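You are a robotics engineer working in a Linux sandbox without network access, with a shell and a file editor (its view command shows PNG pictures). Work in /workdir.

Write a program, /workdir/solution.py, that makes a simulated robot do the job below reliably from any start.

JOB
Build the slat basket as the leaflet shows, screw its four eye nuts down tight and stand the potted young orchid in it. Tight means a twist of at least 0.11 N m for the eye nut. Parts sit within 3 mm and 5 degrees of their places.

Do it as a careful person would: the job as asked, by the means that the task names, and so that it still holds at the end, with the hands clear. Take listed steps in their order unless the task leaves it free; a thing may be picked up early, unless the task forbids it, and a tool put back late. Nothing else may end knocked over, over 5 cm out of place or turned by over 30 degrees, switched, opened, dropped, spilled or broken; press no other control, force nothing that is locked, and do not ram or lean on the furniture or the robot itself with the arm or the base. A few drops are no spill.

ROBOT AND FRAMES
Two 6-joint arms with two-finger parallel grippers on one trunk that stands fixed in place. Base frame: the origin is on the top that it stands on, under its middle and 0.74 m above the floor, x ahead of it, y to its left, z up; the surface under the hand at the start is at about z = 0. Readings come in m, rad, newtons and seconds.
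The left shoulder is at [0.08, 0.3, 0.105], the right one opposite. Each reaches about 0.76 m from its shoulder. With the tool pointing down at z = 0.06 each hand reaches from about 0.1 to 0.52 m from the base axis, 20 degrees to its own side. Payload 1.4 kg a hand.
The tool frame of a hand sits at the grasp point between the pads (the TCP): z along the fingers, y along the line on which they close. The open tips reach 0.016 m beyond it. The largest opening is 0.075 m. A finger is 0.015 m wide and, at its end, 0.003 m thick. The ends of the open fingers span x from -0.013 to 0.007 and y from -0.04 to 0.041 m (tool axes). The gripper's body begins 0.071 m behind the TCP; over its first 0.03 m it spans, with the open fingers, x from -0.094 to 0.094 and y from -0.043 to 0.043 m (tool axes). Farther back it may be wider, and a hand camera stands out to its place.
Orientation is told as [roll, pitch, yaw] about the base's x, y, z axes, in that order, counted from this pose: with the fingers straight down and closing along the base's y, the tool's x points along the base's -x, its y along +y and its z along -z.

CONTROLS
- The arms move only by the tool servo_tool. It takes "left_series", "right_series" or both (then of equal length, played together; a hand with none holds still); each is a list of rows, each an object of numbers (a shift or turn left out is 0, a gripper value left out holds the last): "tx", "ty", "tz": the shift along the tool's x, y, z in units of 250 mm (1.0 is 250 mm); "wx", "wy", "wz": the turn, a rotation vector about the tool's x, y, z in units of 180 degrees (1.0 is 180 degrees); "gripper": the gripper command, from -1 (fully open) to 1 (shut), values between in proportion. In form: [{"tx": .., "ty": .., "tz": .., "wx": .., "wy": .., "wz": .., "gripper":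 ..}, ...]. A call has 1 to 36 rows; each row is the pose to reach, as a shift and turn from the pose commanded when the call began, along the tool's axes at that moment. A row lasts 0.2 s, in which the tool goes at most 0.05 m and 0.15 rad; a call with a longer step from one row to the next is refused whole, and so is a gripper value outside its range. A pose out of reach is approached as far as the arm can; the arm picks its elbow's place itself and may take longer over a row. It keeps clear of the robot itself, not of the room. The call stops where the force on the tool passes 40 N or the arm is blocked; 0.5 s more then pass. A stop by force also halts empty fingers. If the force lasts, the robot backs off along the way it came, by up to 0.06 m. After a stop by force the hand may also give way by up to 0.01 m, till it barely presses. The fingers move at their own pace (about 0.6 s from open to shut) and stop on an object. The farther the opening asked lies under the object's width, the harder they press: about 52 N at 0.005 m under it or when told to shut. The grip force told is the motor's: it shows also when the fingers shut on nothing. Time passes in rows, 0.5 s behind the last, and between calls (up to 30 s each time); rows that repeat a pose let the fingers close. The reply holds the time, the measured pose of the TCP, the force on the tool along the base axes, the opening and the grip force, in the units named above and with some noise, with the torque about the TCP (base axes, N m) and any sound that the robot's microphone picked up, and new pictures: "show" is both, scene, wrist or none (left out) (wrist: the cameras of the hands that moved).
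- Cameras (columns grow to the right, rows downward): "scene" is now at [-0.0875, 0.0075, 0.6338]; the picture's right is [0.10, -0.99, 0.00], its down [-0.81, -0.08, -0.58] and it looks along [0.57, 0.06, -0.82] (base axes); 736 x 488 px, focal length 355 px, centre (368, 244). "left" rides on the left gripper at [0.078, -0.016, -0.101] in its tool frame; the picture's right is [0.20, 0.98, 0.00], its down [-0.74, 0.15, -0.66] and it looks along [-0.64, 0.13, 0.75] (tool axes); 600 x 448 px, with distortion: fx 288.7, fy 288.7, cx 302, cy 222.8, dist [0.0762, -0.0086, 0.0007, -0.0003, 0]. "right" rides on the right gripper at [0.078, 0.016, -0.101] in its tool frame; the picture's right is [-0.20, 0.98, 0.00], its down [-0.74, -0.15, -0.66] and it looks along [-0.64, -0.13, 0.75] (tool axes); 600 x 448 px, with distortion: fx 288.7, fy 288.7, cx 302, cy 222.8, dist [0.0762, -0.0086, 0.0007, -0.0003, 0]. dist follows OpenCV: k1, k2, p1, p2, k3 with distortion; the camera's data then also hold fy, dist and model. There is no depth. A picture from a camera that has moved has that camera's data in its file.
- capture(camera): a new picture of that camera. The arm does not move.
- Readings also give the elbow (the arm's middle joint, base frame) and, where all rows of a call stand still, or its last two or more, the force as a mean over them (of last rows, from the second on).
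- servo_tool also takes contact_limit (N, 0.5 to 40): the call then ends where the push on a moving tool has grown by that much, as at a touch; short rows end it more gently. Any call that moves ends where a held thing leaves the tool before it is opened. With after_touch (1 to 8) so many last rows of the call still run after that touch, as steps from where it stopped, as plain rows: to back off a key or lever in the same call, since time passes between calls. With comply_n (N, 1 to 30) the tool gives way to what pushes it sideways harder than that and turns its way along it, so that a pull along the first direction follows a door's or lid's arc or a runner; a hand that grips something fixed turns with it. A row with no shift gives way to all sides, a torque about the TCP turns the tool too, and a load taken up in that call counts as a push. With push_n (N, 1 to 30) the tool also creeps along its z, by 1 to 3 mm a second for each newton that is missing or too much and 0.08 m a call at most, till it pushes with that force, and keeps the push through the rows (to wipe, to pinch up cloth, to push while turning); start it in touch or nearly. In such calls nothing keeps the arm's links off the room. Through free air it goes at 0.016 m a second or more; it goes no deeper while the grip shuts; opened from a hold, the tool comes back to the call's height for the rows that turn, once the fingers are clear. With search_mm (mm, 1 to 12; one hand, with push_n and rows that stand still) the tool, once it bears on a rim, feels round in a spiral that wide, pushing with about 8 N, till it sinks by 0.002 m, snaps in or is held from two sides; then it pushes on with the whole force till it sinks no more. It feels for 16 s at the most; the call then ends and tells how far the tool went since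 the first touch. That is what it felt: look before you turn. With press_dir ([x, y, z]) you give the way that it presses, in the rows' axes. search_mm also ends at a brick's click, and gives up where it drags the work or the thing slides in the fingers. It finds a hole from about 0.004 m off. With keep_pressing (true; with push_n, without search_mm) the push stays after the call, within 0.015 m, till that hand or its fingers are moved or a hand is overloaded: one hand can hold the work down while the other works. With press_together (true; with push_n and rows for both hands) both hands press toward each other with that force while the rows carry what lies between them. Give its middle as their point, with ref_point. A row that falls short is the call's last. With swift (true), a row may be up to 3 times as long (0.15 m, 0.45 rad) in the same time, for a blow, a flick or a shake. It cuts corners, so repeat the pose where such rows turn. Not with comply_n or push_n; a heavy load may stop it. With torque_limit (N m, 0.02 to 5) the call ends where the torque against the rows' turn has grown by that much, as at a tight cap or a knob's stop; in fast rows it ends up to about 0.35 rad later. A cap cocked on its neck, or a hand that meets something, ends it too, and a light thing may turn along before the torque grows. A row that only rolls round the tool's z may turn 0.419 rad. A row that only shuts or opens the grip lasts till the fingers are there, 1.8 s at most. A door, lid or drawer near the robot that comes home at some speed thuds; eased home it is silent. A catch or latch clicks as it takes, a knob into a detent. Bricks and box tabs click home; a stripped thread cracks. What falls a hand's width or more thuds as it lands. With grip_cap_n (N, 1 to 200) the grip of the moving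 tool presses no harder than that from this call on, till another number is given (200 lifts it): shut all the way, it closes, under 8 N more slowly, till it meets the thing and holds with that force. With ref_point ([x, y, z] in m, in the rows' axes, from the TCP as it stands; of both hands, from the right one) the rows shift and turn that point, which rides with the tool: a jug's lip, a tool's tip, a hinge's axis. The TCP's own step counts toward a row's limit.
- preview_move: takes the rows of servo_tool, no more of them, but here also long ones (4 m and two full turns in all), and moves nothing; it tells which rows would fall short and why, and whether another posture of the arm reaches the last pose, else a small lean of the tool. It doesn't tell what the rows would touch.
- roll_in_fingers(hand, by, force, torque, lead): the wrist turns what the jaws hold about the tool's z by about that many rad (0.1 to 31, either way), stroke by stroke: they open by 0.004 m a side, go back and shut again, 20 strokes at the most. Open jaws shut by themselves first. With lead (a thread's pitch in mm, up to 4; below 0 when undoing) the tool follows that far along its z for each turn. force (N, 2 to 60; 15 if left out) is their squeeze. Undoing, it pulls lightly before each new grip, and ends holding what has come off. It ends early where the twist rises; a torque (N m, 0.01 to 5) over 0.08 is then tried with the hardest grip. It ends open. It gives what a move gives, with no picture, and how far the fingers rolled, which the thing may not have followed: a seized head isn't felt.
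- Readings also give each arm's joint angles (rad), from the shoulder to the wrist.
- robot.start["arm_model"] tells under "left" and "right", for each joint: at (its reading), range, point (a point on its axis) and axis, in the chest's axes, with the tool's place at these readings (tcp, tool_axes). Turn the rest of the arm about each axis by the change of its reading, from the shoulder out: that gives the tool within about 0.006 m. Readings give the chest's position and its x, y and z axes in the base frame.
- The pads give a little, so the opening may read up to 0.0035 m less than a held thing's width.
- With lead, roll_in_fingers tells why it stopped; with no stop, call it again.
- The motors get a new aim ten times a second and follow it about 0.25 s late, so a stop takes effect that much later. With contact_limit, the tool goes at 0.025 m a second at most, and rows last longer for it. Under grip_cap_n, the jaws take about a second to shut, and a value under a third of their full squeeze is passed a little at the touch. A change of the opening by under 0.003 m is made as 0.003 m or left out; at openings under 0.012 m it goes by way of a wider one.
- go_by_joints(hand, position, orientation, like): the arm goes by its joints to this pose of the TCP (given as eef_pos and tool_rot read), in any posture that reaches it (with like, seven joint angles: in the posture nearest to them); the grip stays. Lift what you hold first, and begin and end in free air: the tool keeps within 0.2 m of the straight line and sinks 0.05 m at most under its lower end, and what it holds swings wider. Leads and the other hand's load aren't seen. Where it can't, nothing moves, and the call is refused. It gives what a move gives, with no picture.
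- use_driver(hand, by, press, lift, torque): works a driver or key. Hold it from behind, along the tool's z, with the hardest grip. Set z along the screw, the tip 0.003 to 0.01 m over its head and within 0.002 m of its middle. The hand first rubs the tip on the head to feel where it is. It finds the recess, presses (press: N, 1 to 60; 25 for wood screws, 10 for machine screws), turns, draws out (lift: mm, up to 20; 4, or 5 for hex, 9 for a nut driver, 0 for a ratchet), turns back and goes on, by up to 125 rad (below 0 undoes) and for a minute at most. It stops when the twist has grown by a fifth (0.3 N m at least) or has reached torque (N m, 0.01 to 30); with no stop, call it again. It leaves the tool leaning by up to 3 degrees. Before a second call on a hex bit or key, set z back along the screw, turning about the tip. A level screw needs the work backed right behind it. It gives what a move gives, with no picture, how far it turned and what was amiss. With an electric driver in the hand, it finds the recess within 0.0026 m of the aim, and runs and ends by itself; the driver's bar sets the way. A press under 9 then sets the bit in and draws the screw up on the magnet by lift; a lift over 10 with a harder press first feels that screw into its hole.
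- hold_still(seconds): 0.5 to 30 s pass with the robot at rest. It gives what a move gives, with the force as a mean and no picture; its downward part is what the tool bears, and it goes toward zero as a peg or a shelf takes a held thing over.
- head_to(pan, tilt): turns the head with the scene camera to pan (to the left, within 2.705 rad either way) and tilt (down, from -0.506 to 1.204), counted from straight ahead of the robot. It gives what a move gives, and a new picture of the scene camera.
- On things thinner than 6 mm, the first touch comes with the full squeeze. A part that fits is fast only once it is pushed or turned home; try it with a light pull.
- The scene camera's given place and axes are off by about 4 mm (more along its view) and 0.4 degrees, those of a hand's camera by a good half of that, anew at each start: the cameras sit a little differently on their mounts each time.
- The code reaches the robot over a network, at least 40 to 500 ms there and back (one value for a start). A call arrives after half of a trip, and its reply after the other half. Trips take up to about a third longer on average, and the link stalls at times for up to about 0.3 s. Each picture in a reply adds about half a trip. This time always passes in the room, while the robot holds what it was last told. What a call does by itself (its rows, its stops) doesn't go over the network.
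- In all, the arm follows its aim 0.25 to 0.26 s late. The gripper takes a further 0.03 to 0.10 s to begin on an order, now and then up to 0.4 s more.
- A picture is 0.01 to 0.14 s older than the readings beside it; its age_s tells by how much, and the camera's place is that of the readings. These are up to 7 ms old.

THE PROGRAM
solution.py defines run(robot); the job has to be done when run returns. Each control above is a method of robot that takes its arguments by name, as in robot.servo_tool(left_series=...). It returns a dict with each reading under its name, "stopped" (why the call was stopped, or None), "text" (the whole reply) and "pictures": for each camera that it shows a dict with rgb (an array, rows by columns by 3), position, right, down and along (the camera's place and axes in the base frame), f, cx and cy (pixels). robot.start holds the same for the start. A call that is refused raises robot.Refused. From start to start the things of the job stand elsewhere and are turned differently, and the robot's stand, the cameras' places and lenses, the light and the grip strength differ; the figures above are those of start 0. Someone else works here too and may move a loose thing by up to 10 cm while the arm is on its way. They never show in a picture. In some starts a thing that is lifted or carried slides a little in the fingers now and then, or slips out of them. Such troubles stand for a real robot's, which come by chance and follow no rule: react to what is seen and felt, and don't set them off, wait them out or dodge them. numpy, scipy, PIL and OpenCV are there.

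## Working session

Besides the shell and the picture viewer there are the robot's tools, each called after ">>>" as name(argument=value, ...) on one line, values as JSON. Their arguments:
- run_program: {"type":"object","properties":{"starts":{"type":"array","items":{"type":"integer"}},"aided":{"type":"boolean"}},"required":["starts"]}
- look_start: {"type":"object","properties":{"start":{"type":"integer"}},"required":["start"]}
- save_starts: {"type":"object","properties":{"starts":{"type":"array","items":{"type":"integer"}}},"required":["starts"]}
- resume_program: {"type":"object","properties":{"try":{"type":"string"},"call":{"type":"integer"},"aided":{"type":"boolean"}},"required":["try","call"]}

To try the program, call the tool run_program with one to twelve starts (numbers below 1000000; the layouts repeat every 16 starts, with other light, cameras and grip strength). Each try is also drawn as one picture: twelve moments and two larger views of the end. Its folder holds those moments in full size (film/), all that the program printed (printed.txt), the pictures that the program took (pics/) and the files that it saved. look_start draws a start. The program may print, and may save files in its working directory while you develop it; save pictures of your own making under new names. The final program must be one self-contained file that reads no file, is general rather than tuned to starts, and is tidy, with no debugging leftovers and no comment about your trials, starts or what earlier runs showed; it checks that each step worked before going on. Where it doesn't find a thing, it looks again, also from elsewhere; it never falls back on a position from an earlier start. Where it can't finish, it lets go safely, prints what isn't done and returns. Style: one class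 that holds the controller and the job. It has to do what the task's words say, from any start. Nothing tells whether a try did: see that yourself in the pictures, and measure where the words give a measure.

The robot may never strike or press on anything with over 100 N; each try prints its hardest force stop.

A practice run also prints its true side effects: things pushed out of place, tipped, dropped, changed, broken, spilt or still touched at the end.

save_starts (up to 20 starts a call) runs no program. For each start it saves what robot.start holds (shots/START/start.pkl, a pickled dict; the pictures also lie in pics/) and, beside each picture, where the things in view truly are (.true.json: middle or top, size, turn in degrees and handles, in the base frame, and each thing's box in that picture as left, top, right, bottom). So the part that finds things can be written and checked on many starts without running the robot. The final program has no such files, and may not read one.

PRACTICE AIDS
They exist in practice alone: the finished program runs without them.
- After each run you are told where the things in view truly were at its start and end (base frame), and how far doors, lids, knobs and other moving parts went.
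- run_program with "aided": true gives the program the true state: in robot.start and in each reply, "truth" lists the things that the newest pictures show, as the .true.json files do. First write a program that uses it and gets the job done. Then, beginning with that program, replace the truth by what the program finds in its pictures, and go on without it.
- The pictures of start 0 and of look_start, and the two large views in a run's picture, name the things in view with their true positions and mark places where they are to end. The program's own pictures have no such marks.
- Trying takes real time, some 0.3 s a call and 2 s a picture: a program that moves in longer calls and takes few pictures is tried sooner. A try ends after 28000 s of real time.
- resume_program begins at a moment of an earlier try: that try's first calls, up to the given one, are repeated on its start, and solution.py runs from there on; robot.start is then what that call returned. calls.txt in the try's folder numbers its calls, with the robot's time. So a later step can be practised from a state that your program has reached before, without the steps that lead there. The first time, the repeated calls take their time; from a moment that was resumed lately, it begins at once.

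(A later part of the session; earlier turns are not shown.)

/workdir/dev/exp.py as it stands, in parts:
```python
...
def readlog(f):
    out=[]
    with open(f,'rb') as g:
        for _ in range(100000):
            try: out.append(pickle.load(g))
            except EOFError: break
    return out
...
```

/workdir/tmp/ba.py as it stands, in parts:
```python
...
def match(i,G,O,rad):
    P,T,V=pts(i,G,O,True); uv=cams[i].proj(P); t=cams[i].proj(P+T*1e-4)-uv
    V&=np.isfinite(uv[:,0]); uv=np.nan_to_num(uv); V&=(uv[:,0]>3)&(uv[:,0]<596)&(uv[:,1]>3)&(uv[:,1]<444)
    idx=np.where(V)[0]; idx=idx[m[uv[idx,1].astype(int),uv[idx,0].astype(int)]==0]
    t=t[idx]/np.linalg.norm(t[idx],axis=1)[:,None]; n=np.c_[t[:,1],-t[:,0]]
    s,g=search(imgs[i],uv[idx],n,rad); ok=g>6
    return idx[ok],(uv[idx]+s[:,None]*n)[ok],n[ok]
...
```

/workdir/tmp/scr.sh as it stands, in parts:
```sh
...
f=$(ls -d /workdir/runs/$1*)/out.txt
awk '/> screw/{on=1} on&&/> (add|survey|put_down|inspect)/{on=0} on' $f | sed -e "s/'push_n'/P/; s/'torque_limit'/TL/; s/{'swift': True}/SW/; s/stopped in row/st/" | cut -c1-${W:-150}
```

View /workdir/tmp/m.jpg

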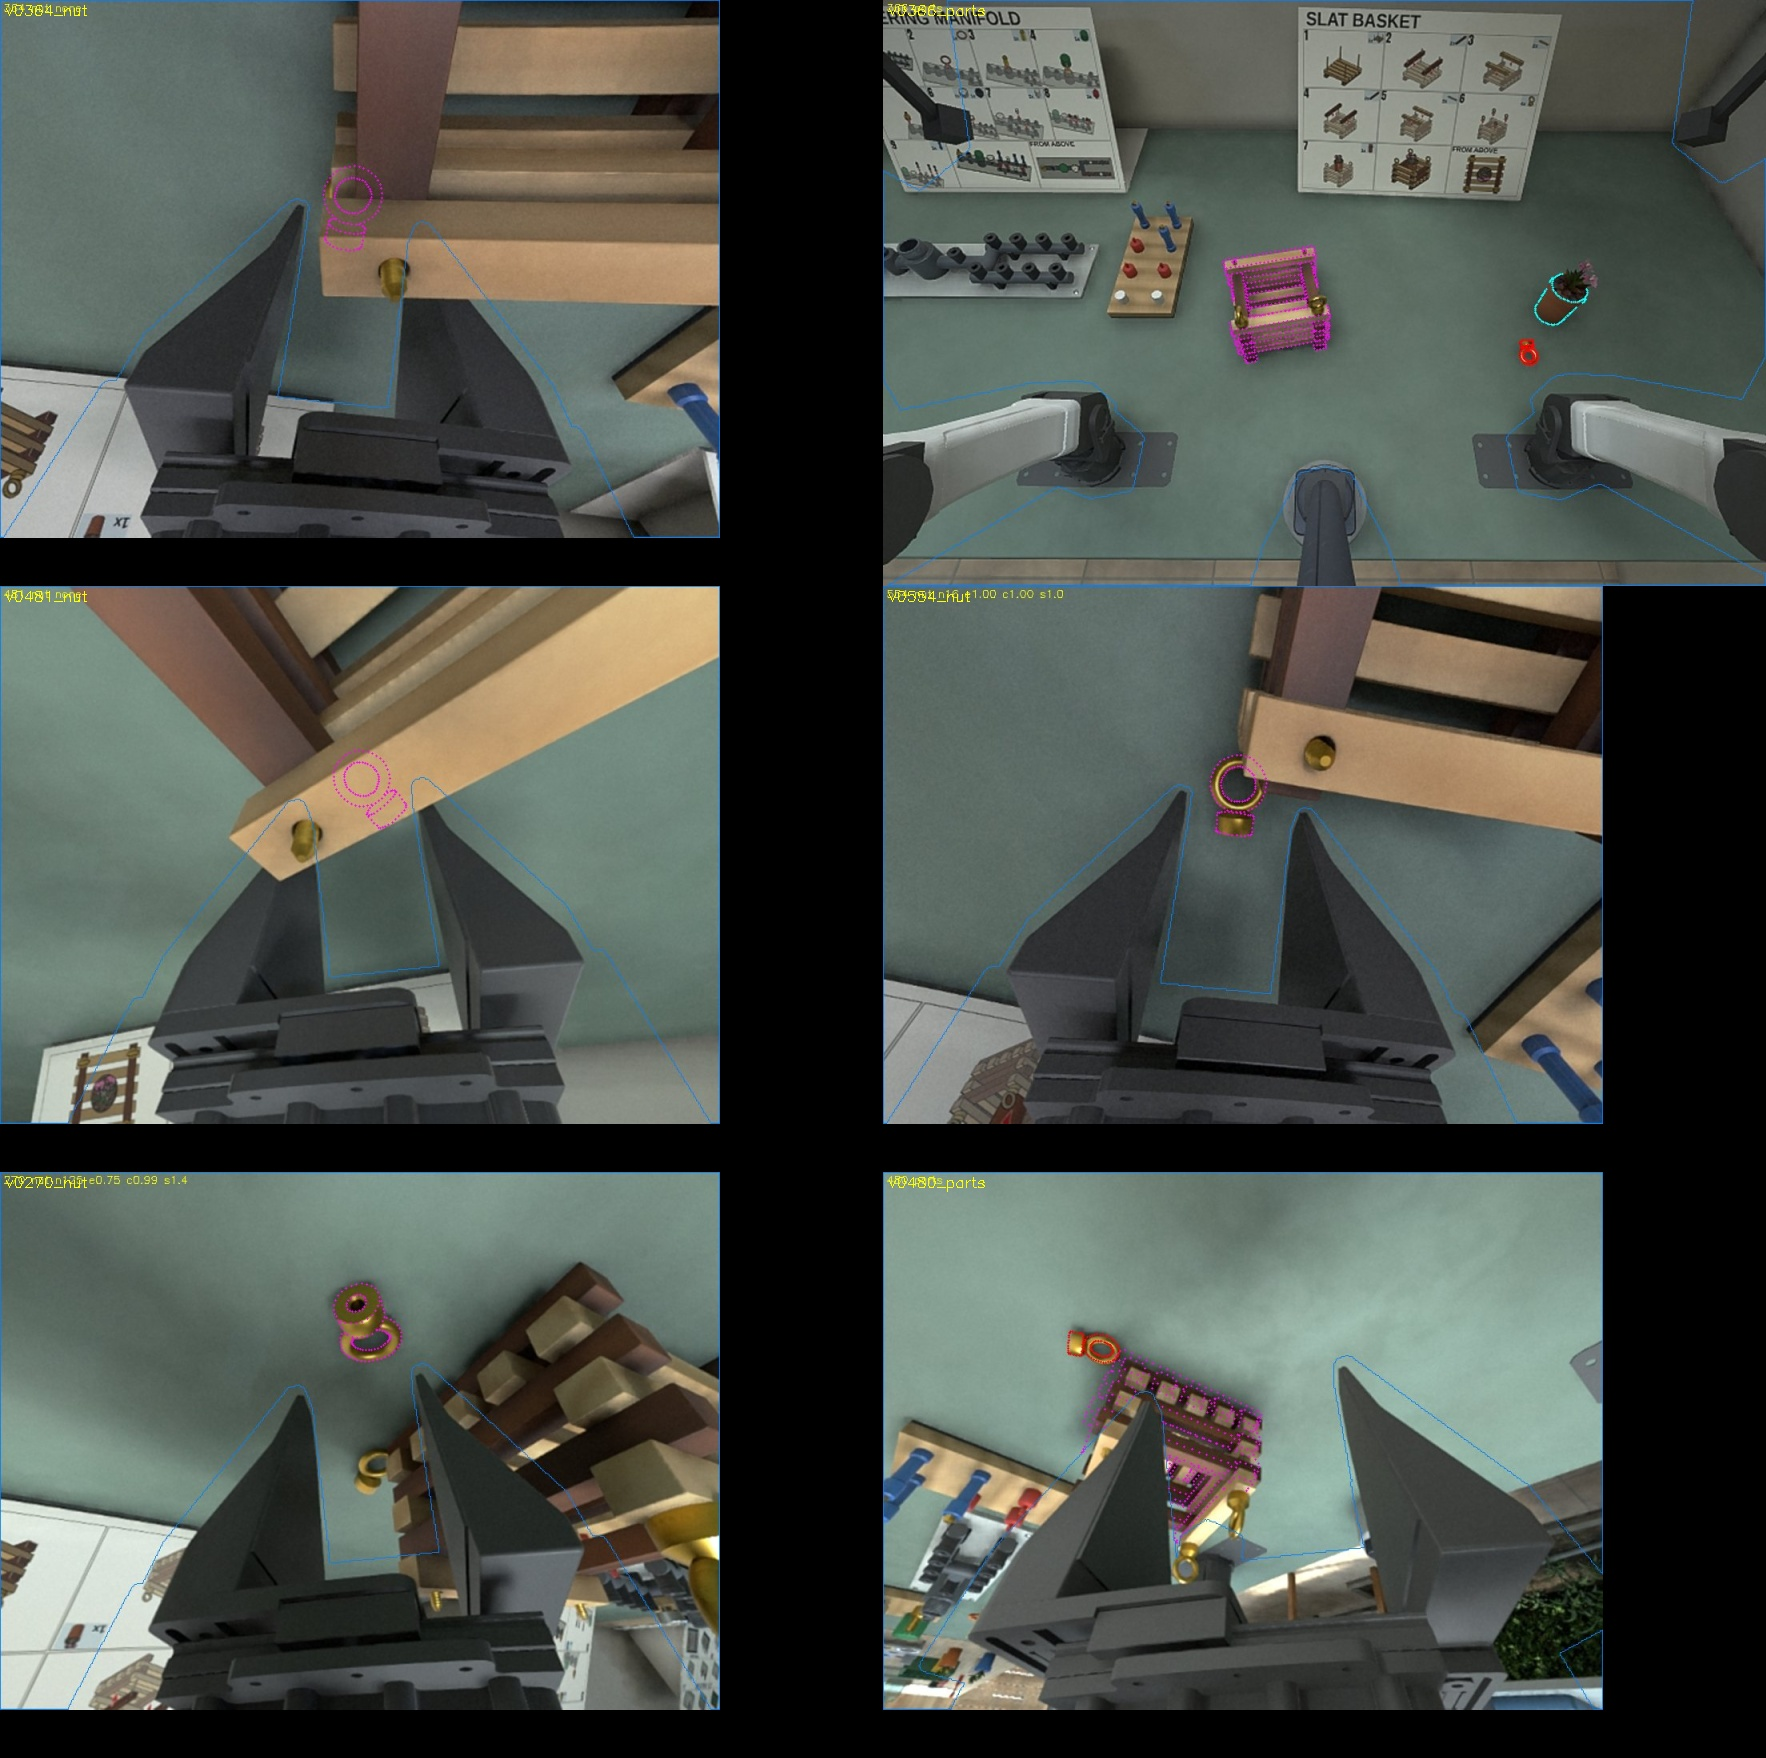

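```bash
cd /workdir; grep -E "choose_site|> lay|> screw|> add" runs/041_start54/out.txt | cut -c1-120 | head -50; grep -E "sight floor" runs/041_start54/out.txt | awk '{print $1,$7,$8,$9,$10}' | sed -E 's/s[0-9.]+\(/(/' | awk 'NR%8==0' | head -30; grep -m1 -A3 "parts" runs/041_start54/out.txt | cut -c1-700
```

```text
   9   43.2  > choose_site
   9   43.2  < choose_site (245.0,90.0,0.0 y120 t0) cpu 2.0
  15   57.1   > lay right (416.5,-387.3,7.5 y45 t0)
  25   79.2  > lay right (245.0,90.0,0.0 y120 t0)
  33  100.9 > add dark slat
  48  129.9 > add dark slat
  66  175.0 > add pale slat
  85  209.6 > add pale slat
 101  244.8 > add dark slat
 126  288.5 > add dark slat
 140  317.4 > add pale slat
 159  358.2 > add pale slat
 166  374.3   > lay right (210.0,-129.9,7.5 y140 t0)
 171  387.2 > add pale slat
 186  415.4 > add nut
 194  434.3   > lay right (132.5,-119.3,2.5 y-114 t17)
 199  447.2 > add nut
 224  486.6  > screw right 0.0000
 269  608.6 > add nut
 277  624.2 > add nut
 282  637.8   > lay right (327.3,-163.2,10.1 y28 t77)
 287  649.6 > add nut
 292  661.6   > lay right (395.0,-49.7,2.5 y-154 t17)
 296  673.7 > add nut
 318  718.6  > screw left 0.0000
 363  840.2 > add nut
 377  905.6 > add nut
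 384  924.6   > lay right (332.7,-118.2,10.1 y14 t77)
 388  936.1 > add nut
 395  955.6   > lay right (207.3,-56.3,2.5 y-154 t17)
 400  969.0 > add nut
 424 1020.3  > screw left 0.0000
 470 1146.0 > add nut
 480 1196.0 > add nut
 493 1253.9 > add nut
 499 1280.6 > add nut
 512 1339.4 > add nut
 531 1425.8 > add nut
 549 1502.3 > add nut
 553 1517.9 > add nut
 558 1532.8   > lay left (131.8,498.8,10.1 y59 t77)
 562 1545.4 > add nut
 567 1558.8   > lay left (192.1,-141.5,2.5 y20 t17)
 572 1573.8 > add nut
 578 1585.6   > lay left (230.1,392.5,0.0 y56 t0)
 582 1597.1 > add nut
 601 1627.0  > screw left 0.0000
 647 1750.4 > add orchid
 665 1786.0 > add orchid
31 c0.97 (249.8,88.2,1.7 y120 t0)
51 c0.93 (252.9,86.7,2.0 y122 t2)
83 c0.86 (243.3,91.1,0.5 y120 t1)
120 c0.95 (243.7,89.3,1.5 y119 t1)
157 c0.87 (244.9,90.8,1.4 y120 t0)
224 c0.93 (244.5,87.7,0.9 y119 t1)
413 c0.93 (261.6,78.7,-3.1 y101 t0)
595 c0.95 (259.5,78.4,-1.5 y101 t1)
674 c0.95 (259.9,79.5,-0.1 y101 t0)
   3    8.4  parts ['orchid(280.6,-356.3,0.0 y0 t0)1.83', 'dark slat(245.1,-190.1,7.5 y79 t0)1.89', 'dark slat(186.9,-85.0,7.5 y81 t0)1.87', 'dark slat(241.3,105.5,7.5 y74 t0)1.85', 'dark slat(449.3,68.0,7.5 y109 t0)1.83', 'pale slat(354.4,-488.7,7.5 y167 t0)1.95', 'pale slat(355.3,-335.6,7.5 y81 t0)1.95', 'pale slat(458.8,-235.1,7.5 y96 t0)1.94', 'nut~(224.4,-302.9,10.1 y-90 t77)1.93', 'nut~(114.7,62.0,10.1 y20 t77)1.91', 'nut~(378.1,33.4,10.1 y-90 t77)1.91', 'nut~(273.3,-59.0,10.1 y140 t77)1.89'] missing [0, 0, 1, 0]
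   3    8.4  > search view
   3    8.4   > calibrate right
   3    8.4    > park left
```

```bash
cd /workdir; W=170 tmp/lg 041_start54 224 270 all | sed -e "s/{'swift': True, 'torque_limit': 0.13}/TL/; s/{'swift': True}/SW/; s/stopped in row/st/" | cut -c1-140; grep -E "sight floor" runs/041_start54/out.txt | awk '$1>222 && $1<420' | cut -c1-150 | sed -n '1,2p;$p'
```

```text
 224  486.6   . R 1  (224.4,15.5,125.6 y-15 t1) F [0.4, 0.5, 4.4] Tz 0.01 w 0.0046 
 224  486.6   > compare right
 224  486.6    sight_load True [-0.   0.  -0.1] [ 0.3 -0.7 -0.9]
 224  486.6    sight floor n543 e0.80 c0.93 s12.3(244.5,87.7,0.9 y119 t1) moved [-1.1 -2.9  0.9] TRUE d(-14.5,5.7) z49.0 yaw-61 tilt0
 224  486.6   < compare [(244.5,87.7,0.9 y119 t1) (-50.2,51.5,94.9 y-134 t1)] cpu 1.2
 224  486.6  < onto_rods (244.5,87.7,0.9 y119 t1) cpu 3.2
 224  486.6  > screw right 0.0000
 225  489.4   . R 4 SW (224.3,15.3,124.8 y-15 t0) F [-0.2, -0.1, 12.2] Tz 0.02 w 0.0046 
 226  490.9   . R 4 SW (224.5,15.3,124.0 y-15 t0) F [-0.8, -0.7, 16.3] Tz -0.03 w 0.0046 
 227  492.4   . R 4 SW (225.6,14.9,123.6 y-15 t1) F [-1.4, 0.2, 19.0] Tz 0.0 w 0.005 
 228  496.2   . R 16 TL (220.2,14.7,123.0 y166 t0) F [5.0, -4.8, 20.2] Tz 0.06 w 0.0046 
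 229  499.7   . R 11 SW (227.3,16.2,125.5 y-15 t1) F [0.0, -0.8, -0.9] Tz -0.01 w 0.0376 
 230  501.5   . R 4 SW (227.7,14.8,123.1 y-15 t1) F [-3.1, -1.0, 23.9] Tz -0.03 w 0.005 
 231  505.4   . R 16 TL (217.4,16.1,123.3 y165 t2) F [3.7, -2.4, 22.6] Tz 0.04 w 0.005 
 232  508.6   . R 11 SW (227.4,17.2,125.0 y-15 t1) F [-0.2, -0.9, 0.0] Tz -0.01 w 0.038 
 233  510.2   . R 4 SW (227.6,15.4,121.9 y-15 t2) F [-3.1, -1.1, 23.1] Tz 0.0 w 0.005 
 234  514.1   . R 16 TL (217.3,16.5,122.2 y166 t2) F [2.6, -3.5, 24.3] Tz 0.02 w 0.005 
 235  517.2   . R 11 SW (227.6,18.0,125.4 y-15 t0) F [-1.3, -0.6, -1.4] Tz -0.04 w 0.038 
 236  518.9   . R 4 SW (227.5,15.8,121.0 y-15 t1) F [-3.1, -1.0, 24.5] Tz -0.03 w 0.005 
 237  522.8   . R 16 TL (218.3,17.3,121.5 y165 t2) F [3.9, -2.6, 22.7] Tz 0.05 w 0.005 
 238  525.9   . R 11 SW (226.9,17.2,124.7 y-15 t1) F [1.3, 1.9, 0.7] Tz -0.02 w 0.038 
 239  527.5   . R 4 SW (226.4,16.0,120.6 y-15 t2) F [-3.5, -0.3, 26.0] Tz 0.0 w 0.005 
 240  531.4   . R 16 TL (218.8,17.0,121.9 y166 t2) F [2.7, -4.9, 25.7] Tz 0.04 w 0.005 
 241  534.5   . R 11 SW (227.4,17.9,125.3 y-15 t1) F [0.0, 0.6, 1.1] Tz 0.03 w 0.038 
 242  536.1   . R 4 SW (227.3,16.0,120.4 y-15 t2) F [-3.4, -1.0, 23.7] Tz 0.01 w 0.005 
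 243  540.0   . R 16 TL (217.4,17.7,121.7 y165 t3) F [2.2, -2.9, 24.6] Tz 0.06 w 0.005 
 244  543.1   . R 11 SW (227.0,17.3,124.8 y-15 t1) F [-0.9, -0.2, -0.1] Tz -0.01 w 0.038 
 245  544.8   . R 4 SW (227.2,15.4,119.5 y-15 t2) F [-3.2, -1.6, 23.4] Tz -0.03 w 0.005 
 246  548.8   . R 16 TL (218.4,17.4,120.8 y165 t3) F [1.8, -1.8, 23.8] Tz 0.06 w 0.005 
 247  551.8   . R 11 SW (227.1,17.7,124.7 y-15 t1) F [-0.7, -0.5, -0.9] Tz 0.01 w 0.038 
 248  553.5   . R 4 SW (226.2,15.6,119.1 y-15 t2) F [-3.0, -0.6, 25.2] Tz 0.01 w 0.005 
 249  557.4   . R 16 TL (217.9,17.2,120.3 y166 t3) F [2.2, -3.7, 24.6] Tz 0.04 w 0.005 
 250  560.5   . R 11 SW (226.9,17.1,124.4 y-15 t1) F [-0.8, 0.6, -0.2] Tz -0.03 w 0.038 
 251  562.3   . R 4 SW (226.5,15.9,119.9 y-15 t3) F [-2.9, -2.2, 24.6] Tz -0.04 w 0.0046 
 252  566.2   . R 16 TL (217.2,17.3,120.8 y166 t3) F [2.3, -3.4, 24.9] Tz 0.04 w 0.0046 
 253  569.3   . R 11 SW (227.3,17.0,126.1 y-15 t0) F [0.0, 1.1, 0.9] Tz 0.0 w 0.0376 
 254  571.0   . R 4 SW (226.4,15.8,119.8 y-15 t2) F [-2.2, -1.4, 24.6] Tz -0.04 w 0.005 
 255  575.3   . R 16 TL (219.6,17.1,120.8 y166 t2) F [-0.2, -2.8, 25.6] Tz 0.03 w 0.0046 
 256  578.3   . R 11 SW (226.8,17.7,125.2 y-15 t1) F [1.0, 1.2, 0.5] Tz 0.0 w 0.0376 
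 257  580.2   . R 4 SW (227.2,16.1,118.7 y-15 t3) F [-3.3, -2.8, 25.0] Tz 0.02 w 0.0046 
 258  584.2   . R 16 TL (218.5,17.7,120.7 y166 t3) F [-0.2, -3.5, 24.4] Tz 0.0 w 0.0046 
 259  587.2   . R 11 SW (226.5,17.3,125.1 y-15 t1) F [1.5, 1.1, 0.7] Tz -0.01 w 0.0376 
 260  589.1   . R 4 SW (226.3,16.0,118.8 y-15 t2) F [-3.0, -1.7, 24.4] Tz 0.02 w 0.005 
 261  593.4   . R 16 TL (219.0,17.0,120.0 y166 t2) F [-0.3, -1.9, 25.6] Tz 0.03 w 0.0046 
 262  596.5   . R 11 SW (225.5,17.2,124.7 y-15 t1) F [0.5, -0.8, -0.6] Tz -0.02 w 0.0376 
 263  598.3   . R 4 SW (225.1,15.9,118.8 y-15 t3) F [-1.7, -1.5, 25.4] Tz 0.02 w 0.005 
 264  600.3   . R 16 TL (225.6,11.2,124.0 y-55 t3) F [0.4, 2.2, 9.3] Tz -0.12 w 0.005 ['st 6 (right hand): the torque grew 
 265  601.8   . R 4 SW (225.4,11.8,118.7 y-55 t3) F [-3.4, -2.0, 27.5] Tz -0.02 w 0.005 
 266  603.6   . R 6 SW (224.9,11.0,118.8 y-60 t4) F [-2.7, -0.9, 27.6] Tz 0.11 w 0.005 
 267  605.5   . R 6 SW (224.8,10.3,119.4 y-65 t4) F [-2.2, -0.3, 26.4] Tz 0.2 w 0.005 
 268  607.4   . R 6 SW (224.8,9.8,119.8 y-71 t3) F [-2.8, 1.2, 27.3] Tz 0.24 w 0.005 
 269  608.6   . R 2 SW (222.6,15.4,123.1 y-73 t0) F [1.6, 1.1, 1.2] Tz 0.03 w 0.038 
 269  608.6 > add nut
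 269  608.6  > choose_grip [nut~(224.4,-302.9,10.1 y-90 t77) nut~(378.1,33.4,10.1 y-90 t77) nut~(273.3,-59.0,10.1 y140 t77)]
 269  608.6  < choose_grip [right nut~(273.3,-59.0,10.1 y140 t77) 10] cpu 0.1
 269  608.6  > take right nut~(273.3,-59.0,10.1 y140 t77) 10
 270  612.5   . R 15  (285.5,-40.1,44.8 y-129 t15) F [-0.6, -0.4, 0.3] Tz -0.01 w 0.0449 
 270  612.5   sight nut n125 e0.75 c0.99 s1.4(267.1,-55.7,10.1 y145 t77) moved [-6.2  3.3  0. ] TRUE d(-13.8,4.0) z6.0 yaw145 tilt103
 270  612.5   > grasp right nut~(267.1,-55.7,10.1 y145 t77) 10
 224  486.6    sight floor n543 e0.80 c0.93 s12.3(244.5,87.7,0.9 y119 t1) moved [-1.1 -2.9  0.9] TRUE d(-14.5,5.7) z49.0 yaw-61 tilt0
 305  700.0    sight floor n465 e0.77 c0.95 s8.5(265.1,76.4,-0.6 y101 t1) moved [-8.2  5.6 -0.6] TRUE d(-12.9,5.4) z49.0 yaw-78 tilt0
 417 1012.1    sight floor n213 e0.83 c0.93 s7.3(261.1,78.0,-2.9 y101 t0) moved [-0.5 -0.6 -2.9] TRUE d(-15.9,6.0) z49.0 yaw-78 tilt0
```

```bash
cd /workdir; cat > tmp/bm.py <<'E'
import sys,glob,re; sys.path.insert(0,'/workdir/dev')
from exp import readlog
import numpy as np
for d in sorted(sum((glob.glob('/workdir/runs/%s*'%a) for a in sys.argv[1:]),[])):
    L=readlog(d+'/log.pkl'); last=None; out=[]
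    first=[int(l.split()[0]) for l in open(d+'/out.txt') if '> add dark' in l][0]
    for e in L:
        for t in e[3].get('truth') or []:
            if 'floor' in t['name']:
                c=np.r_[np.array(t['centre'][:2])*1000,t['yaw']]
                if last is not None and e[0]>first and (np.hypot(*(c-last[1])[:2])>3 or abs((c[2]-last[1][2]+180)%360-180)>2): out.append('%d-%d:%s'%(last[0],e[0],(c-last[1]).round().astype(int)))
                last=(e[0],c)
    print(d[-11:],*out)
E
python3 tmp/bm.py 041 038
```

```text
038_start40
038_start41 216-217:[ 2 -3  1] 345-346:[2 1 3] 440-441:[-3 -1  2]
038_start42 240-241:[-5 -3  4] 422-423:[1 4 0]
038_start43
038_start44
038_start45
038_start46
038_start47 256-257:[1 3 3]
041_start48 473-474:[-3  2 -2]
041_start49 477-478:[-1 -3 -2] 478-479:[-3 -4 -3]
041_start50
041_start51 237-238:[-3 -4  3]
041_start52 221-222:[3 2 3]
041_start53 254-255:[3 4 5]
041_start54 263-264:[-2 -1  3]
041_start55 238-239:[0 4 0] 245-246:[1 6 0] 381-382:[ 0 -6 -4] 387-388:[ 0 -6 -4] 388-389:[-2 -7 -4] 436-437:[ 2 -3 -1]
041_start56 234-235:[-3 -2  2] 313-314:[3 2 3]
041_start57 255-256:[2 3 3] 328-329:[-3 -2  2]
041_start58
041_start59 318-319:[ 3 -3  0]
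```

```bash
cd /workdir; cat > tmp/bt.py <<'E'
import sys,glob,re; sys.path.insert(0,'/workdir/dev')
from exp import readlog
import numpy as np
d=glob.glob('/workdir/runs/%s*'%sys.argv[1])[0]; a,b=map(int,sys.argv[2:4])
for e in readlog(d+'/log.pkl'):
    if a<=e[0]<=b:
        T=e[3].get('truth') or []
        f=[t for t in T if 'floor' in t['name']]; n=[t for t in T if 'nut' in t['name'] and t['centre'][2]>0.09]
        print(e[0],[(t['centre'][:2],t['yaw'],t['tilt']) for t in f],[(t['centre'],t['yaw']) for t in n],'Tz',e[3]['left_wrist_torque'][2],e[3]['right_wrist_torque'][2])
E
python3 tmp/bt.py 041_start54 257 280; echo; python3 tmp/bt.py 041_start55 378 400
```

```text
257 [([0.278, 0.075], -78.0, 0)] [([0.237, 0.014, 0.109], -15.0)] Tz -0.01 0.02
258 [([0.279, 0.074], -80.0, 0)] [([0.238, 0.013, 0.109], 165.0)] Tz 0.01 0.0
259 [([0.279, 0.074], -80.0, 0)] [([0.237, 0.013, 0.109], 165.0)] Tz 0.0 -0.01
260 [([0.279, 0.074], -80.0, 0)] [([0.237, 0.014, 0.109], 165.0)] Tz -0.01 0.02
261 [([0.28, 0.073], -81.0, 0)] [([0.237, 0.013, 0.108], -15.0)] Tz 0.03 0.03
262 [([0.28, 0.073], -81.0, 0)] [([0.237, 0.013, 0.108], -15.0)] Tz 0.03 -0.02
263 [([0.28, 0.073], -81.0, 0)] [([0.237, 0.013, 0.108], -15.0)] Tz -0.03 0.02
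264 [([0.278, 0.072], -78.0, 0)] [([0.238, 0.01, 0.108], -55.0)] Tz 0.02 -0.12
265 [([0.278, 0.072], -78.0, 0)] [([0.238, 0.01, 0.108], -55.0)] Tz -0.03 -0.02
266 [([0.278, 0.072], -78.0, 0)] [([0.238, 0.01, 0.108], -59.0)] Tz 0.0 0.11
267 [([0.278, 0.071], -78.0, 0)] [([0.238, 0.01, 0.108], -64.0)] Tz 0.03 0.2
268 [([0.278, 0.071], -78.0, 0)] [([0.238, 0.009, 0.108], -70.0)] Tz -0.01 0.24
269 [([0.279, 0.071], -78.0, 0)] [([0.238, 0.009, 0.108], -71.0)] Tz -0.01 0.03
270 [([0.279, 0.071], -78.0, 0)] [([0.238, 0.009, 0.108], -71.0)] Tz 0.04 -0.01
271 [([0.279, 0.071], -78.0, 0)] [([0.238, 0.009, 0.108], -71.0)] Tz 0.03 -0.03
272 [([0.278, 0.071], -78.0, 0)] [([0.238, 0.009, 0.108], -71.0)] Tz 0.0 -0.04
273 [([0.278, 0.071], -78.0, 0)] [([0.238, 0.009, 0.108], -71.0)] Tz 0.0 -0.08
274 [([0.278, 0.071], -78.0, 0)] [([0.238, 0.01, 0.108], -71.0)] Tz 0.01 0.06
275 [([0.278, 0.071], -78.0, 0)] [([0.238, 0.01, 0.108], -71.0)] Tz 0.02 0.03
276 [([0.278, 0.071], -78.0, 0)] [([0.238, 0.01, 0.108], -71.0)] Tz -0.01 -0.03
277 [([0.278, 0.071], -78.0, 0)] [([0.238, 0.01, 0.108], -71.0)] Tz 0.01 -0.01
278 [([0.278, 0.071], -78.0, 0)] [([0.238, 0.01, 0.108], -71.0)] Tz 0.01 -0.03
279 [([0.278, 0.071], -78.0, 0)] [([0.238, 0.01, 0.108], -71.0)] Tz 0.0 -0.06
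280 [([0.278, 0.071], -78.0, 0)] [([0.238, 0.01, 0.108], -71.0)] Tz -0.02 0.01

378 [([0.276, 0.138], 134.0, 0)] [([0.277, 0.211, 0.108], 46.0), ([0.202, 0.139, 0.109], -136.0)] Tz -0.01 0.03
379 [([0.276, 0.138], 134.0, 0)] [([0.277, 0.211, 0.108], 45.0), ([0.202, 0.139, 0.108], 44.0)] Tz 0.02 -0.03
380 [([0.276, 0.138], 134.0, 0)] [([0.278, 0.211, 0.108], 45.0), ([0.202, 0.139, 0.108], 44.0)] Tz -0.02 -0.03
381 [([0.276, 0.138], 134.0, 0)] [([0.277, 0.211, 0.108], 45.0), ([0.202, 0.139, 0.108], 44.0)] Tz 0.03 -0.02
382 [([0.276, 0.132], 130.0, 0)] [([0.282, 0.206, 0.108], 42.0), ([0.202, 0.138, 0.108], 21.0)] Tz -0.1 -0.02
383 [([0.276, 0.132], 130.0, 0)] [([0.281, 0.206, 0.108], 42.0), ([0.202, 0.138, 0.108], 22.0)] Tz -0.05 0.0
384 [([0.276, 0.132], 130.0, 0)] [([0.281, 0.206, 0.108], 42.0), ([0.202, 0.138, 0.108], 22.0)] Tz -0.03 -0.02
385 [([0.276, 0.132], 130.0, 0)] [([0.281, 0.206, 0.108], 42.0), ([0.202, 0.138, 0.108], 22.0)] Tz -0.03 -0.04
386 [([0.276, 0.132], 130.0, 0)] [([0.282, 0.205, 0.108], 42.0), ([0.202, 0.138, 0.108], 18.0)] Tz 0.1 -0.01
387 [([0.275, 0.131], 129.0, 0)] [([0.283, 0.204, 0.108], 41.0), ([0.202, 0.138, 0.108], 11.0)] Tz 0.18 0.04
388 [([0.275, 0.125], 125.0, 0)] [([0.287, 0.197, 0.108], 37.0), ([0.202, 0.137, 0.108], 5.0)] Tz 0.11 -0.02
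389 [([0.273, 0.118], 121.0, 1)] [([0.291, 0.19, 0.108], 32.0), ([0.202, 0.136, 0.108], 0.0)] Tz 0.14 0.0
390 [([0.272, 0.116], 120.0, 0)] [([0.292, 0.187, 0.108], 31.0), ([0.201, 0.136, 0.108], -2.0)] Tz 0.04 -0.03
391 [([0.272, 0.116], 120.0, 0)] [([0.292, 0.187, 0.108], 31.0), ([0.201, 0.136, 0.108], -2.0)] Tz 0.0 -0.03
392 [([0.272, 0.116], 120.0, 0)] [([0.292, 0.187, 0.108], 31.0), ([0.201, 0.136, 0.108], -2.0)] Tz 0.02 0.04
393 [([0.272, 0.116], 120.0, 0)] [([0.292, 0.187, 0.108], 31.0), ([0.201, 0.136, 0.108], -2.0)] Tz 0.0 0.03
394 [([0.272, 0.116], 120.0, 0)] [([0.292, 0.187, 0.108], 31.0), ([0.201, 0.136, 0.108], -2.0)] Tz -0.01 -0.02
395 [([0.272, 0.116], 120.0, 0)] [([0.292, 0.187, 0.108], 31.0), ([0.201, 0.136, 0.108], -2.0)] Tz 0.01 0.01
396 [([0.272, 0.116], 120.0, 0)] [([0.292, 0.187, 0.108], 31.0), ([0.201, 0.136, 0.108], -2.0)] Tz -0.01 0.0
397 [([0.272, 0.116], 120.0, 0)] [([0.292, 0.187, 0.108], 31.0), ([0.201, 0.136, 0.108], -2.0)] Tz 0.0 0.03
398 [([0.272, 0.116], 120.0, 0)] [([0.292, 0.187, 0.108], 31.0), ([0.201, 0.136, 0.108], -2.0)] Tz -0.03 -0.01
399 [([0.272, 0.116], 120.0, 0)] [([0.292, 0.187, 0.108], 31.0), ([0.201, 0.136, 0.108], -2.0)] Tz -0.01 0.0
400 [([0.272, 0.116], 120.0, 0)] [([0.292, 0.187, 0.108], 31.0), ([0.201, 0.136, 0.108], -2.0)] Tz -0.01 -0.01
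```

```bash
cd /workdir; cat > tmp/tw.py <<'E'
import sys,glob,re; sys.path.insert(0,'/workdir/dev')
from exp import readlog
import numpy as np
rows=[]
for d in sorted(sum((glob.glob('/workdir/runs/%s*'%a) for a in sys.argv[1:]),[])):
    L={e[0]:e for e in readlog(d+'/log.pkl')}; lines=open(d+'/out.txt').read().split('\n')
    S=[(int(l.split()[0]),l.split()[4]) for l in lines if '> screw' in l]; marks=sorted(int(l.split()[0]) for l in lines if re.match(r' *\d+ +[\d.]+ > ',l))
    for a,h in S:
        b=min([m for m in marks if m>a]+[max(L)]); tl=[n for n in range(a+1,b+1) if 'torque_limit' in L[n][2]]
        if not tl: continue
        def rel(n):
            T=L[n][3].get('truth') or []; f=[t for t in T if 'floor' in t['name']]; p=np.array(L[n][3][h+'_eef_pos'])
            N=[t for t in T if 'nut' in t['name'] and t['centre'][2]>0.09]
            if not f or not N: return np.nan,np.nan
            t=min(N,key=lambda t:np.hypot(*(p-t['centre'])[:2])); return t['yaw']-f[0]['yaw'],f[0]['yaw']
        w=lambda x:(x+180)%360-180
        k=tl[-1]; tz=[L[n][3][h+'_wrist_torque'][2] for n in range(k+1,b+1) if len(L[n][2])==1 and n<b]
        stops=sum('torque' in (L[n][3]['stopped'] or '') for n in tl)
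        rows.append((np.mean(sorted(tz)[-2:]),'%s %d strokes %d stops %d after-stop turn %.0f basket %.0f (all %.0f) tz %s'%(d[-11:],a,len(tl),stops,w(rel(b)[0]-rel(k)[0]),w(rel(b)[1]-rel(k-1)[1]),w(rel(b)[1]-rel(a+1)[1]),tz[-4:])))
rows.sort(); print(len(rows)); [print('%.2f'%m,r) for m,r in rows[:22]]; print('...'); [print('%.2f'%m,r) for m,r in rows[-5:]]
E
python3 tmp/tw.py 037 038 041
```

```text
100
nan 037_start32 249 strokes 13 stops 1 after-stop turn -21 basket 0 (all -1) tz []
nan 037_start32 320 strokes 13 stops 1 after-stop turn -13 basket -4 (all -3) tz []
nan 037_start32 424 strokes 13 stops 1 after-stop turn -8 basket 0 (all 1) tz []
nan 037_start32 498 strokes 13 stops 1 after-stop turn -9 basket 0 (all 0) tz []
nan 037_start33 222 strokes 13 stops 1 after-stop turn -22 basket 0 (all 0) tz []
nan 037_start33 307 strokes 13 stops 1 after-stop turn -19 basket -4 (all -5) tz []
nan 037_start33 413 strokes 13 stops 1 after-stop turn -16 basket -2 (all -2) tz []
nan 037_start33 517 strokes 13 stops 1 after-stop turn -21 basket -1 (all -1) tz []
nan 037_start34 211 strokes 13 stops 1 after-stop turn -8 basket 1 (all 2) tz []
nan 037_start34 297 strokes 13 stops 1 after-stop turn -10 basket 0 (all -4) tz []
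nan 037_start34 380 strokes 13 stops 1 after-stop turn -15 basket 2 (all -3) tz []
nan 037_start35 198 strokes 13 stops 1 after-stop turn -15 basket 3 (all 1) tz []
nan 037_start35 292 strokes 13 stops 1 after-stop turn -11 basket -2 (all -2) tz []
nan 037_start35 376 strokes 13 stops 1 after-stop turn -22 basket 0 (all -1) tz []
nan 037_start35 464 strokes 13 stops 1 after-stop turn -22 basket 0 (all 0) tz []
nan 037_start36 247 strokes 13 stops 1 after-stop turn -15 basket 3 (all 3) tz []
nan 037_start36 335 strokes 13 stops 1 after-stop turn -15 basket 0 (all 0) tz []
nan 037_start36 459 strokes 13 stops 1 after-stop turn -7 basket 1 (all 2) tz []
nan 037_start37 186 strokes 13 stops 1 after-stop turn -15 basket 2 (all -3) tz []
nan 037_start37 268 strokes 13 stops 1 after-stop turn -22 basket 0 (all -2) tz []
nan 037_start37 353 strokes 13 stops 1 after-stop turn -10 basket 0 (all -3) tz []
nan 037_start39 195 strokes 13 stops 1 after-stop turn -22 basket 1 (all -19) tz []
...
nan 041_start58 459 strokes 13 stops 1 after-stop turn -16 basket 0 (all -1) tz []
nan 041_start59 194 strokes 13 stops 1 after-stop turn -22 basket 0 (all -1) tz []
nan 041_start59 270 strokes 13 stops 1 after-stop turn -12 basket -1 (all -3) tz []
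nan 041_start59 367 strokes 13 stops 1 after-stop turn -10 basket 0 (all 0) tz []
nan 041_start59 448 strokes 13 stops 1 after-stop turn -13 basket -3 (all -2) tz []
numpy/_core/fromnumeric.py:3860: RuntimeWarning: Mean of empty slice.
  return _methods._mean(a, axis=axis, dtype=dtype,
numpy/_core/_methods.py:144: RuntimeWarning: invalid value encountered in scalar divide
  ret = ret.dtype.type(ret / rcount)
```

```bash
cd /workdir; sed -i "s/if len(L\[n\]\[2\])==1 and n<b/if n<b/" tmp/tw.py; python3 tmp/tw.py 037 038 041 | cut -c1-130
```

```text
100
0.16 041_start55 342 strokes 13 stops 1 after-stop turn -13 basket -14 (all -14) tz [0.1, 0.18, 0.11, 0.14]
0.18 041_start50 476 strokes 13 stops 1 after-stop turn -22 basket 0 (all -2) tz [0.09, 0.15, 0.16, 0.2]
0.18 037_start33 517 strokes 13 stops 1 after-stop turn -21 basket -1 (all -1) tz [0.07, 0.1, 0.17, 0.2]
0.19 037_start33 222 strokes 13 stops 1 after-stop turn -22 basket 0 (all 0) tz [0.07, 0.1, 0.15, 0.23]
0.20 037_start33 307 strokes 13 stops 1 after-stop turn -19 basket -4 (all -5) tz [0.08, 0.16, 0.22, 0.17]
0.20 037_start39 195 strokes 13 stops 1 after-stop turn -22 basket 1 (all -19) tz [0.13, 0.16, 0.2, 0.19]
0.20 037_start39 383 strokes 13 stops 1 after-stop turn -23 basket 0 (all -1) tz [0.13, 0.15, 0.17, 0.22]
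0.20 041_start50 389 strokes 13 stops 1 after-stop turn -22 basket 0 (all -1) tz [0.08, 0.16, 0.18, 0.21]
0.20 038_start41 306 strokes 13 stops 1 after-stop turn -10 basket 3 (all 3) tz [-0.03, 0.16, 0.24]
0.20 038_start46 294 strokes 13 stops 1 after-stop turn -21 basket -2 (all -3) tz [0.11, 0.18, 0.2, 0.2]
0.20 041_start51 439 strokes 13 stops 1 after-stop turn -15 basket 0 (all 1) tz [-0.06, 0.17, 0.2, 0.2]
0.20 041_start53 300 strokes 13 stops 1 after-stop turn -7 basket -1 (all -1) tz [-0.05, -0.02, 0.19, 0.21]
0.20 041_start58 278 strokes 13 stops 1 after-stop turn -13 basket 1 (all 1) tz [-0.06, 0.13, 0.17, 0.23]
0.21 037_start33 413 strokes 13 stops 1 after-stop turn -16 basket -2 (all -2) tz [0.15, 0.17, 0.16, 0.24]
0.21 037_start37 353 strokes 13 stops 1 after-stop turn -10 basket 0 (all -3) tz [-0.04, -0.06, 0.18, 0.23]
0.21 038_start42 200 strokes 13 stops 1 after-stop turn -8 basket 3 (all 3) tz [-0.07, -0.02, 0.17, 0.24]
0.21 038_start42 492 strokes 13 stops 1 after-stop turn -13 basket -1 (all -1) tz [-0.05, 0.14, 0.15, 0.26]
0.21 038_start47 217 strokes 13 stops 1 after-stop turn -8 basket 1 (all -1) tz [-0.04, 0.16, 0.25]
0.21 041_start48 208 strokes 13 stops 1 after-stop turn -17 basket 0 (all 1) tz [0.04, 0.14, 0.2, 0.21]
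0.21 038_start41 400 strokes 13 stops 1 after-stop turn -8 basket 2 (all 2) tz [-0.06, -0.01, 0.18, 0.24]
0.21 041_start54 318 strokes 13 stops 1 after-stop turn -8 basket 2 (all 1) tz [-0.09, -0.08, 0.18, 0.24]
0.21 041_start55 259 strokes 13 stops 1 after-stop turn -16 basket 0 (all -1) tz [0.0, 0.1, 0.21, 0.21]
...
0.27 041_start52 264 strokes 13 stops 1 after-stop turn -16 basket 1 (all -1) tz [0.02, 0.17, 0.22, 0.31]
0.28 038_start40 274 strokes 13 stops 1 after-stop turn -15 basket 1 (all 0) tz [-0.05, 0.15, 0.23, 0.32]
0.28 038_start41 492 strokes 13 stops 1 after-stop turn -13 basket 0 (all 0) tz [-0.01, 0.16, 0.23, 0.32]
0.28 038_start46 465 strokes 13 stops 1 after-stop turn -22 basket -1 (all -1) tz [0.13, 0.2, 0.18, 0.35]
0.28 038_start42 277 strokes 13 stops 1 after-stop turn -20 basket -1 (all -2) tz [0.14, 0.16, 0.23, 0.33]
```

```bash
cd /workdir; W=190 tmp/lg 041_start48 494 508 | grep -v find_basket; echo; W=190 tmp/lg 041_start49 172 216 | grep -v -e '> compare' -e '> lower' -e sight_load
```

```text
 494 1191.3   sight orchid n110 e0.96 c0.88 s0.6(313.7,-53.9,5.4 y-0 t0) moved [-2.2 -1.8  0.1] TRUE d(-4.3,-1.9) z60.0 yaw-171 tilt0
 494 1191.3   > grasp left orchid(313.7,-53.9,5.4 y-0 t0) 47
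 495 1192.8    > lower left (309.6,-52.3,72.6 y165 t28) 0 0.1200 8
 496 1194.1    < lower 0.0013 cpu 0.0
 498 1197.6   sight_load True [-0.2  0.4  0. ] [-1.4  0.7  1. ]
 498 1197.6  < take True cpu 1.2
 498 1197.6  > choose_way left orchid
 498 1197.6  < choose_way [None (0.0,0.0,30.0 y165 t0)] cpu 0.0
 498 1197.6  > stand_orchid left None (0.0,0.0,30.0 y165 t0)
 499 1200.6   > compare left 0.0060
 499 1200.6    sight_load True [ 0.1  0.7 -0. ] [0.4 0.  0.5]
 499 1200.6    sight floor n183 e0.85 c0.89 s0.9(214.9,119.5,0.4 y-178 t0) moved [ 0.7 -0.9  0.4] TRUE d(-2.1,-0.5) z49.0 yaw2 tilt0
 499 1200.6   < compare [(214.9,119.5,0.4 y-178 t0) (3.9,-5.5,133.5 y166 t1)] cpu 1.5
 500 1203.3   > compare left 0.0020
 500 1203.3    sight_load True [-0.  -0.1  0. ] [ 0.  -0.  -0.2]
 500 1203.3    sight floor n182 e0.85 c0.90 s0.9(214.6,118.9,0.6 y-178 t0) moved [-0.3 -0.6  0.6] TRUE d(-2.4,-1.1) z49.0 yaw2 tilt0
 500 1203.3   < compare [(214.6,118.9,0.6 y-178 t0) (2.9,-3.4,130.6 y165 t1)] cpu 0.7
 501 1205.2   > compare left 0.0020
 501 1205.2    sight_load True [-0.  0.  0.] [-0.  0.  0.]
 501 1205.2    sight floor n180 e0.85 c0.90 s1.2(214.5,118.8,0.5 y-178 t0) moved [-0.1 -0.1  0.5] TRUE d(-2.5,-1.2) z49.0 yaw2 tilt0
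 501 1205.2   < compare [(214.5,118.8,0.5 y-178 t0) (2.7,-2.7,129.8 y165 t0)] cpu 1.0
 503 1209.3   > compare left
 503 1209.3    sight_load True [-0.1 -1.3  0. ] [-0.4 -0.1 -1.4]
 503 1209.3    sight floor None moved [0. 0. 0.] TRUE d(-2.5,-1.2) z49.0 yaw2 tilt0
 503 1209.3    sight floor None moved [0. 0. 0.] TRUE d(-2.5,-1.2) z49.0 yaw2 tilt0
 503 1209.3    !! Setback the basket is not where it was seen
 503 1209.3 > put_down left
 503 1209.3  > choose_spot left
 503 1209.3  < choose_spot [orchid (368.7,266.7,0.0 y11 t0) (368.7,266.7,0.0 y11 t0)] cpu 0.9
 503 1209.3  > lay left (368.7,266.7,0.0 y11 t0)
 504 1215.4   sight_load True [-0.   0.8 -0. ] [0.2 0.1 1. ]
 505 1216.8   > lower left (361.8,266.6,68.0 y176 t28) 0.0080 0.0500 3
 506 1219.4   < lower 0.0008 cpu 0.0
 507 1220.8 > survey

 177  361.3    < lower 0.0136 cpu 0.0
 178  362.1     sight floor n302 e0.85 c0.91 s1.2(214.2,93.5,-0.3 y105 t0) moved [ 0.3 -0.3 -0.3] TRUE d(5.2,2.5) z49.0 yaw105 tilt0
 178  362.1    < compare [(214.2,93.5,-0.3 y105 t0) (2.6,-56.0,108.7 y0 t1)] cpu 1.0
 184  368.6    < lower 0.0135 cpu 0.0
 185  369.4     sight floor n296 e0.82 c0.89 s0.9(214.8,93.4,-0.2 y105 t0) moved [ 0.6 -0.1 -0.2] TRUE d(5.8,2.4) z49.0 yaw105 tilt0
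 185  369.4    < compare [(214.8,93.4,-0.2 y105 t0) (-7.3,-52.6,108.5 y0 t0)] cpu 1.0
 189  374.3    < lower 0.0130 cpu 0.0
 190  375.1     sight floor n280 e0.79 c0.87 s1.6(213.3,93.6,0.2 y105 t0) moved [-1.5  0.2  0.2] TRUE d(4.3,2.6) z49.0 yaw105 tilt0
 190  375.1    < compare [(213.3,93.6,0.2 y105 t0) (8.7,-52.6,107.3 y-1 t1)] cpu 1.1
 197  383.0    < lower 0.0120 cpu 0.0
 198  383.8     sight floor n300 e0.82 c0.91 s0.6(214.4,93.5,0.1 y105 t0) moved [ 1.2 -0.1  0.1] TRUE d(5.4,2.5) z49.0 yaw105 tilt0
 198  383.8    < compare [(214.4,93.5,0.1 y105 t0) (5.9,-51.3,104.7 y0 t0)] cpu 1.1
 203  389.9    < lower 0.0089 cpu 0.0
 204  390.7     sight floor n293 e0.82 c0.89 s0.4(215.8,93.2,-0.0 y105 t0) moved [ 1.4 -0.3 -0. ] TRUE d(6.8,2.2) z49.0 yaw105 tilt0
 204  390.7    < compare [(215.8,93.2,-0.0 y105 t0) (-3.2,-49.4,106.8 y-0 t1)] cpu 1.0
 210  397.7    < lower 0.0086 cpu 0.0
 211  398.5     sight floor n307 e0.81 c0.88 s0.3(215.0,93.4,-0.3 y105 t0) moved [-0.9  0.2 -0.3] TRUE d(6.0,2.4) z49.0 yaw105 tilt0
 211  398.5    < compare [(215.0,93.4,-0.3 y105 t0) (-1.8,-53.4,104.5 y-0 t1)] cpu 1.2
 212  400.6   !! Setback the slat does not go onto the rods
 212  400.6 > put_down right
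 212  400.6  > choose_spot right
 212  400.6  < choose_spot [pale slat (398.1,-189.2,0.0 y63 t0) (398.1,-189.2,7.5 y63 t0)] cpu 0.8
 212  400.6  > lay right (398.1,-189.2,7.5 y63 t0)
 215  409.7   < lower -0.0033 cpu 0.0
 216  411.2 > survey
```

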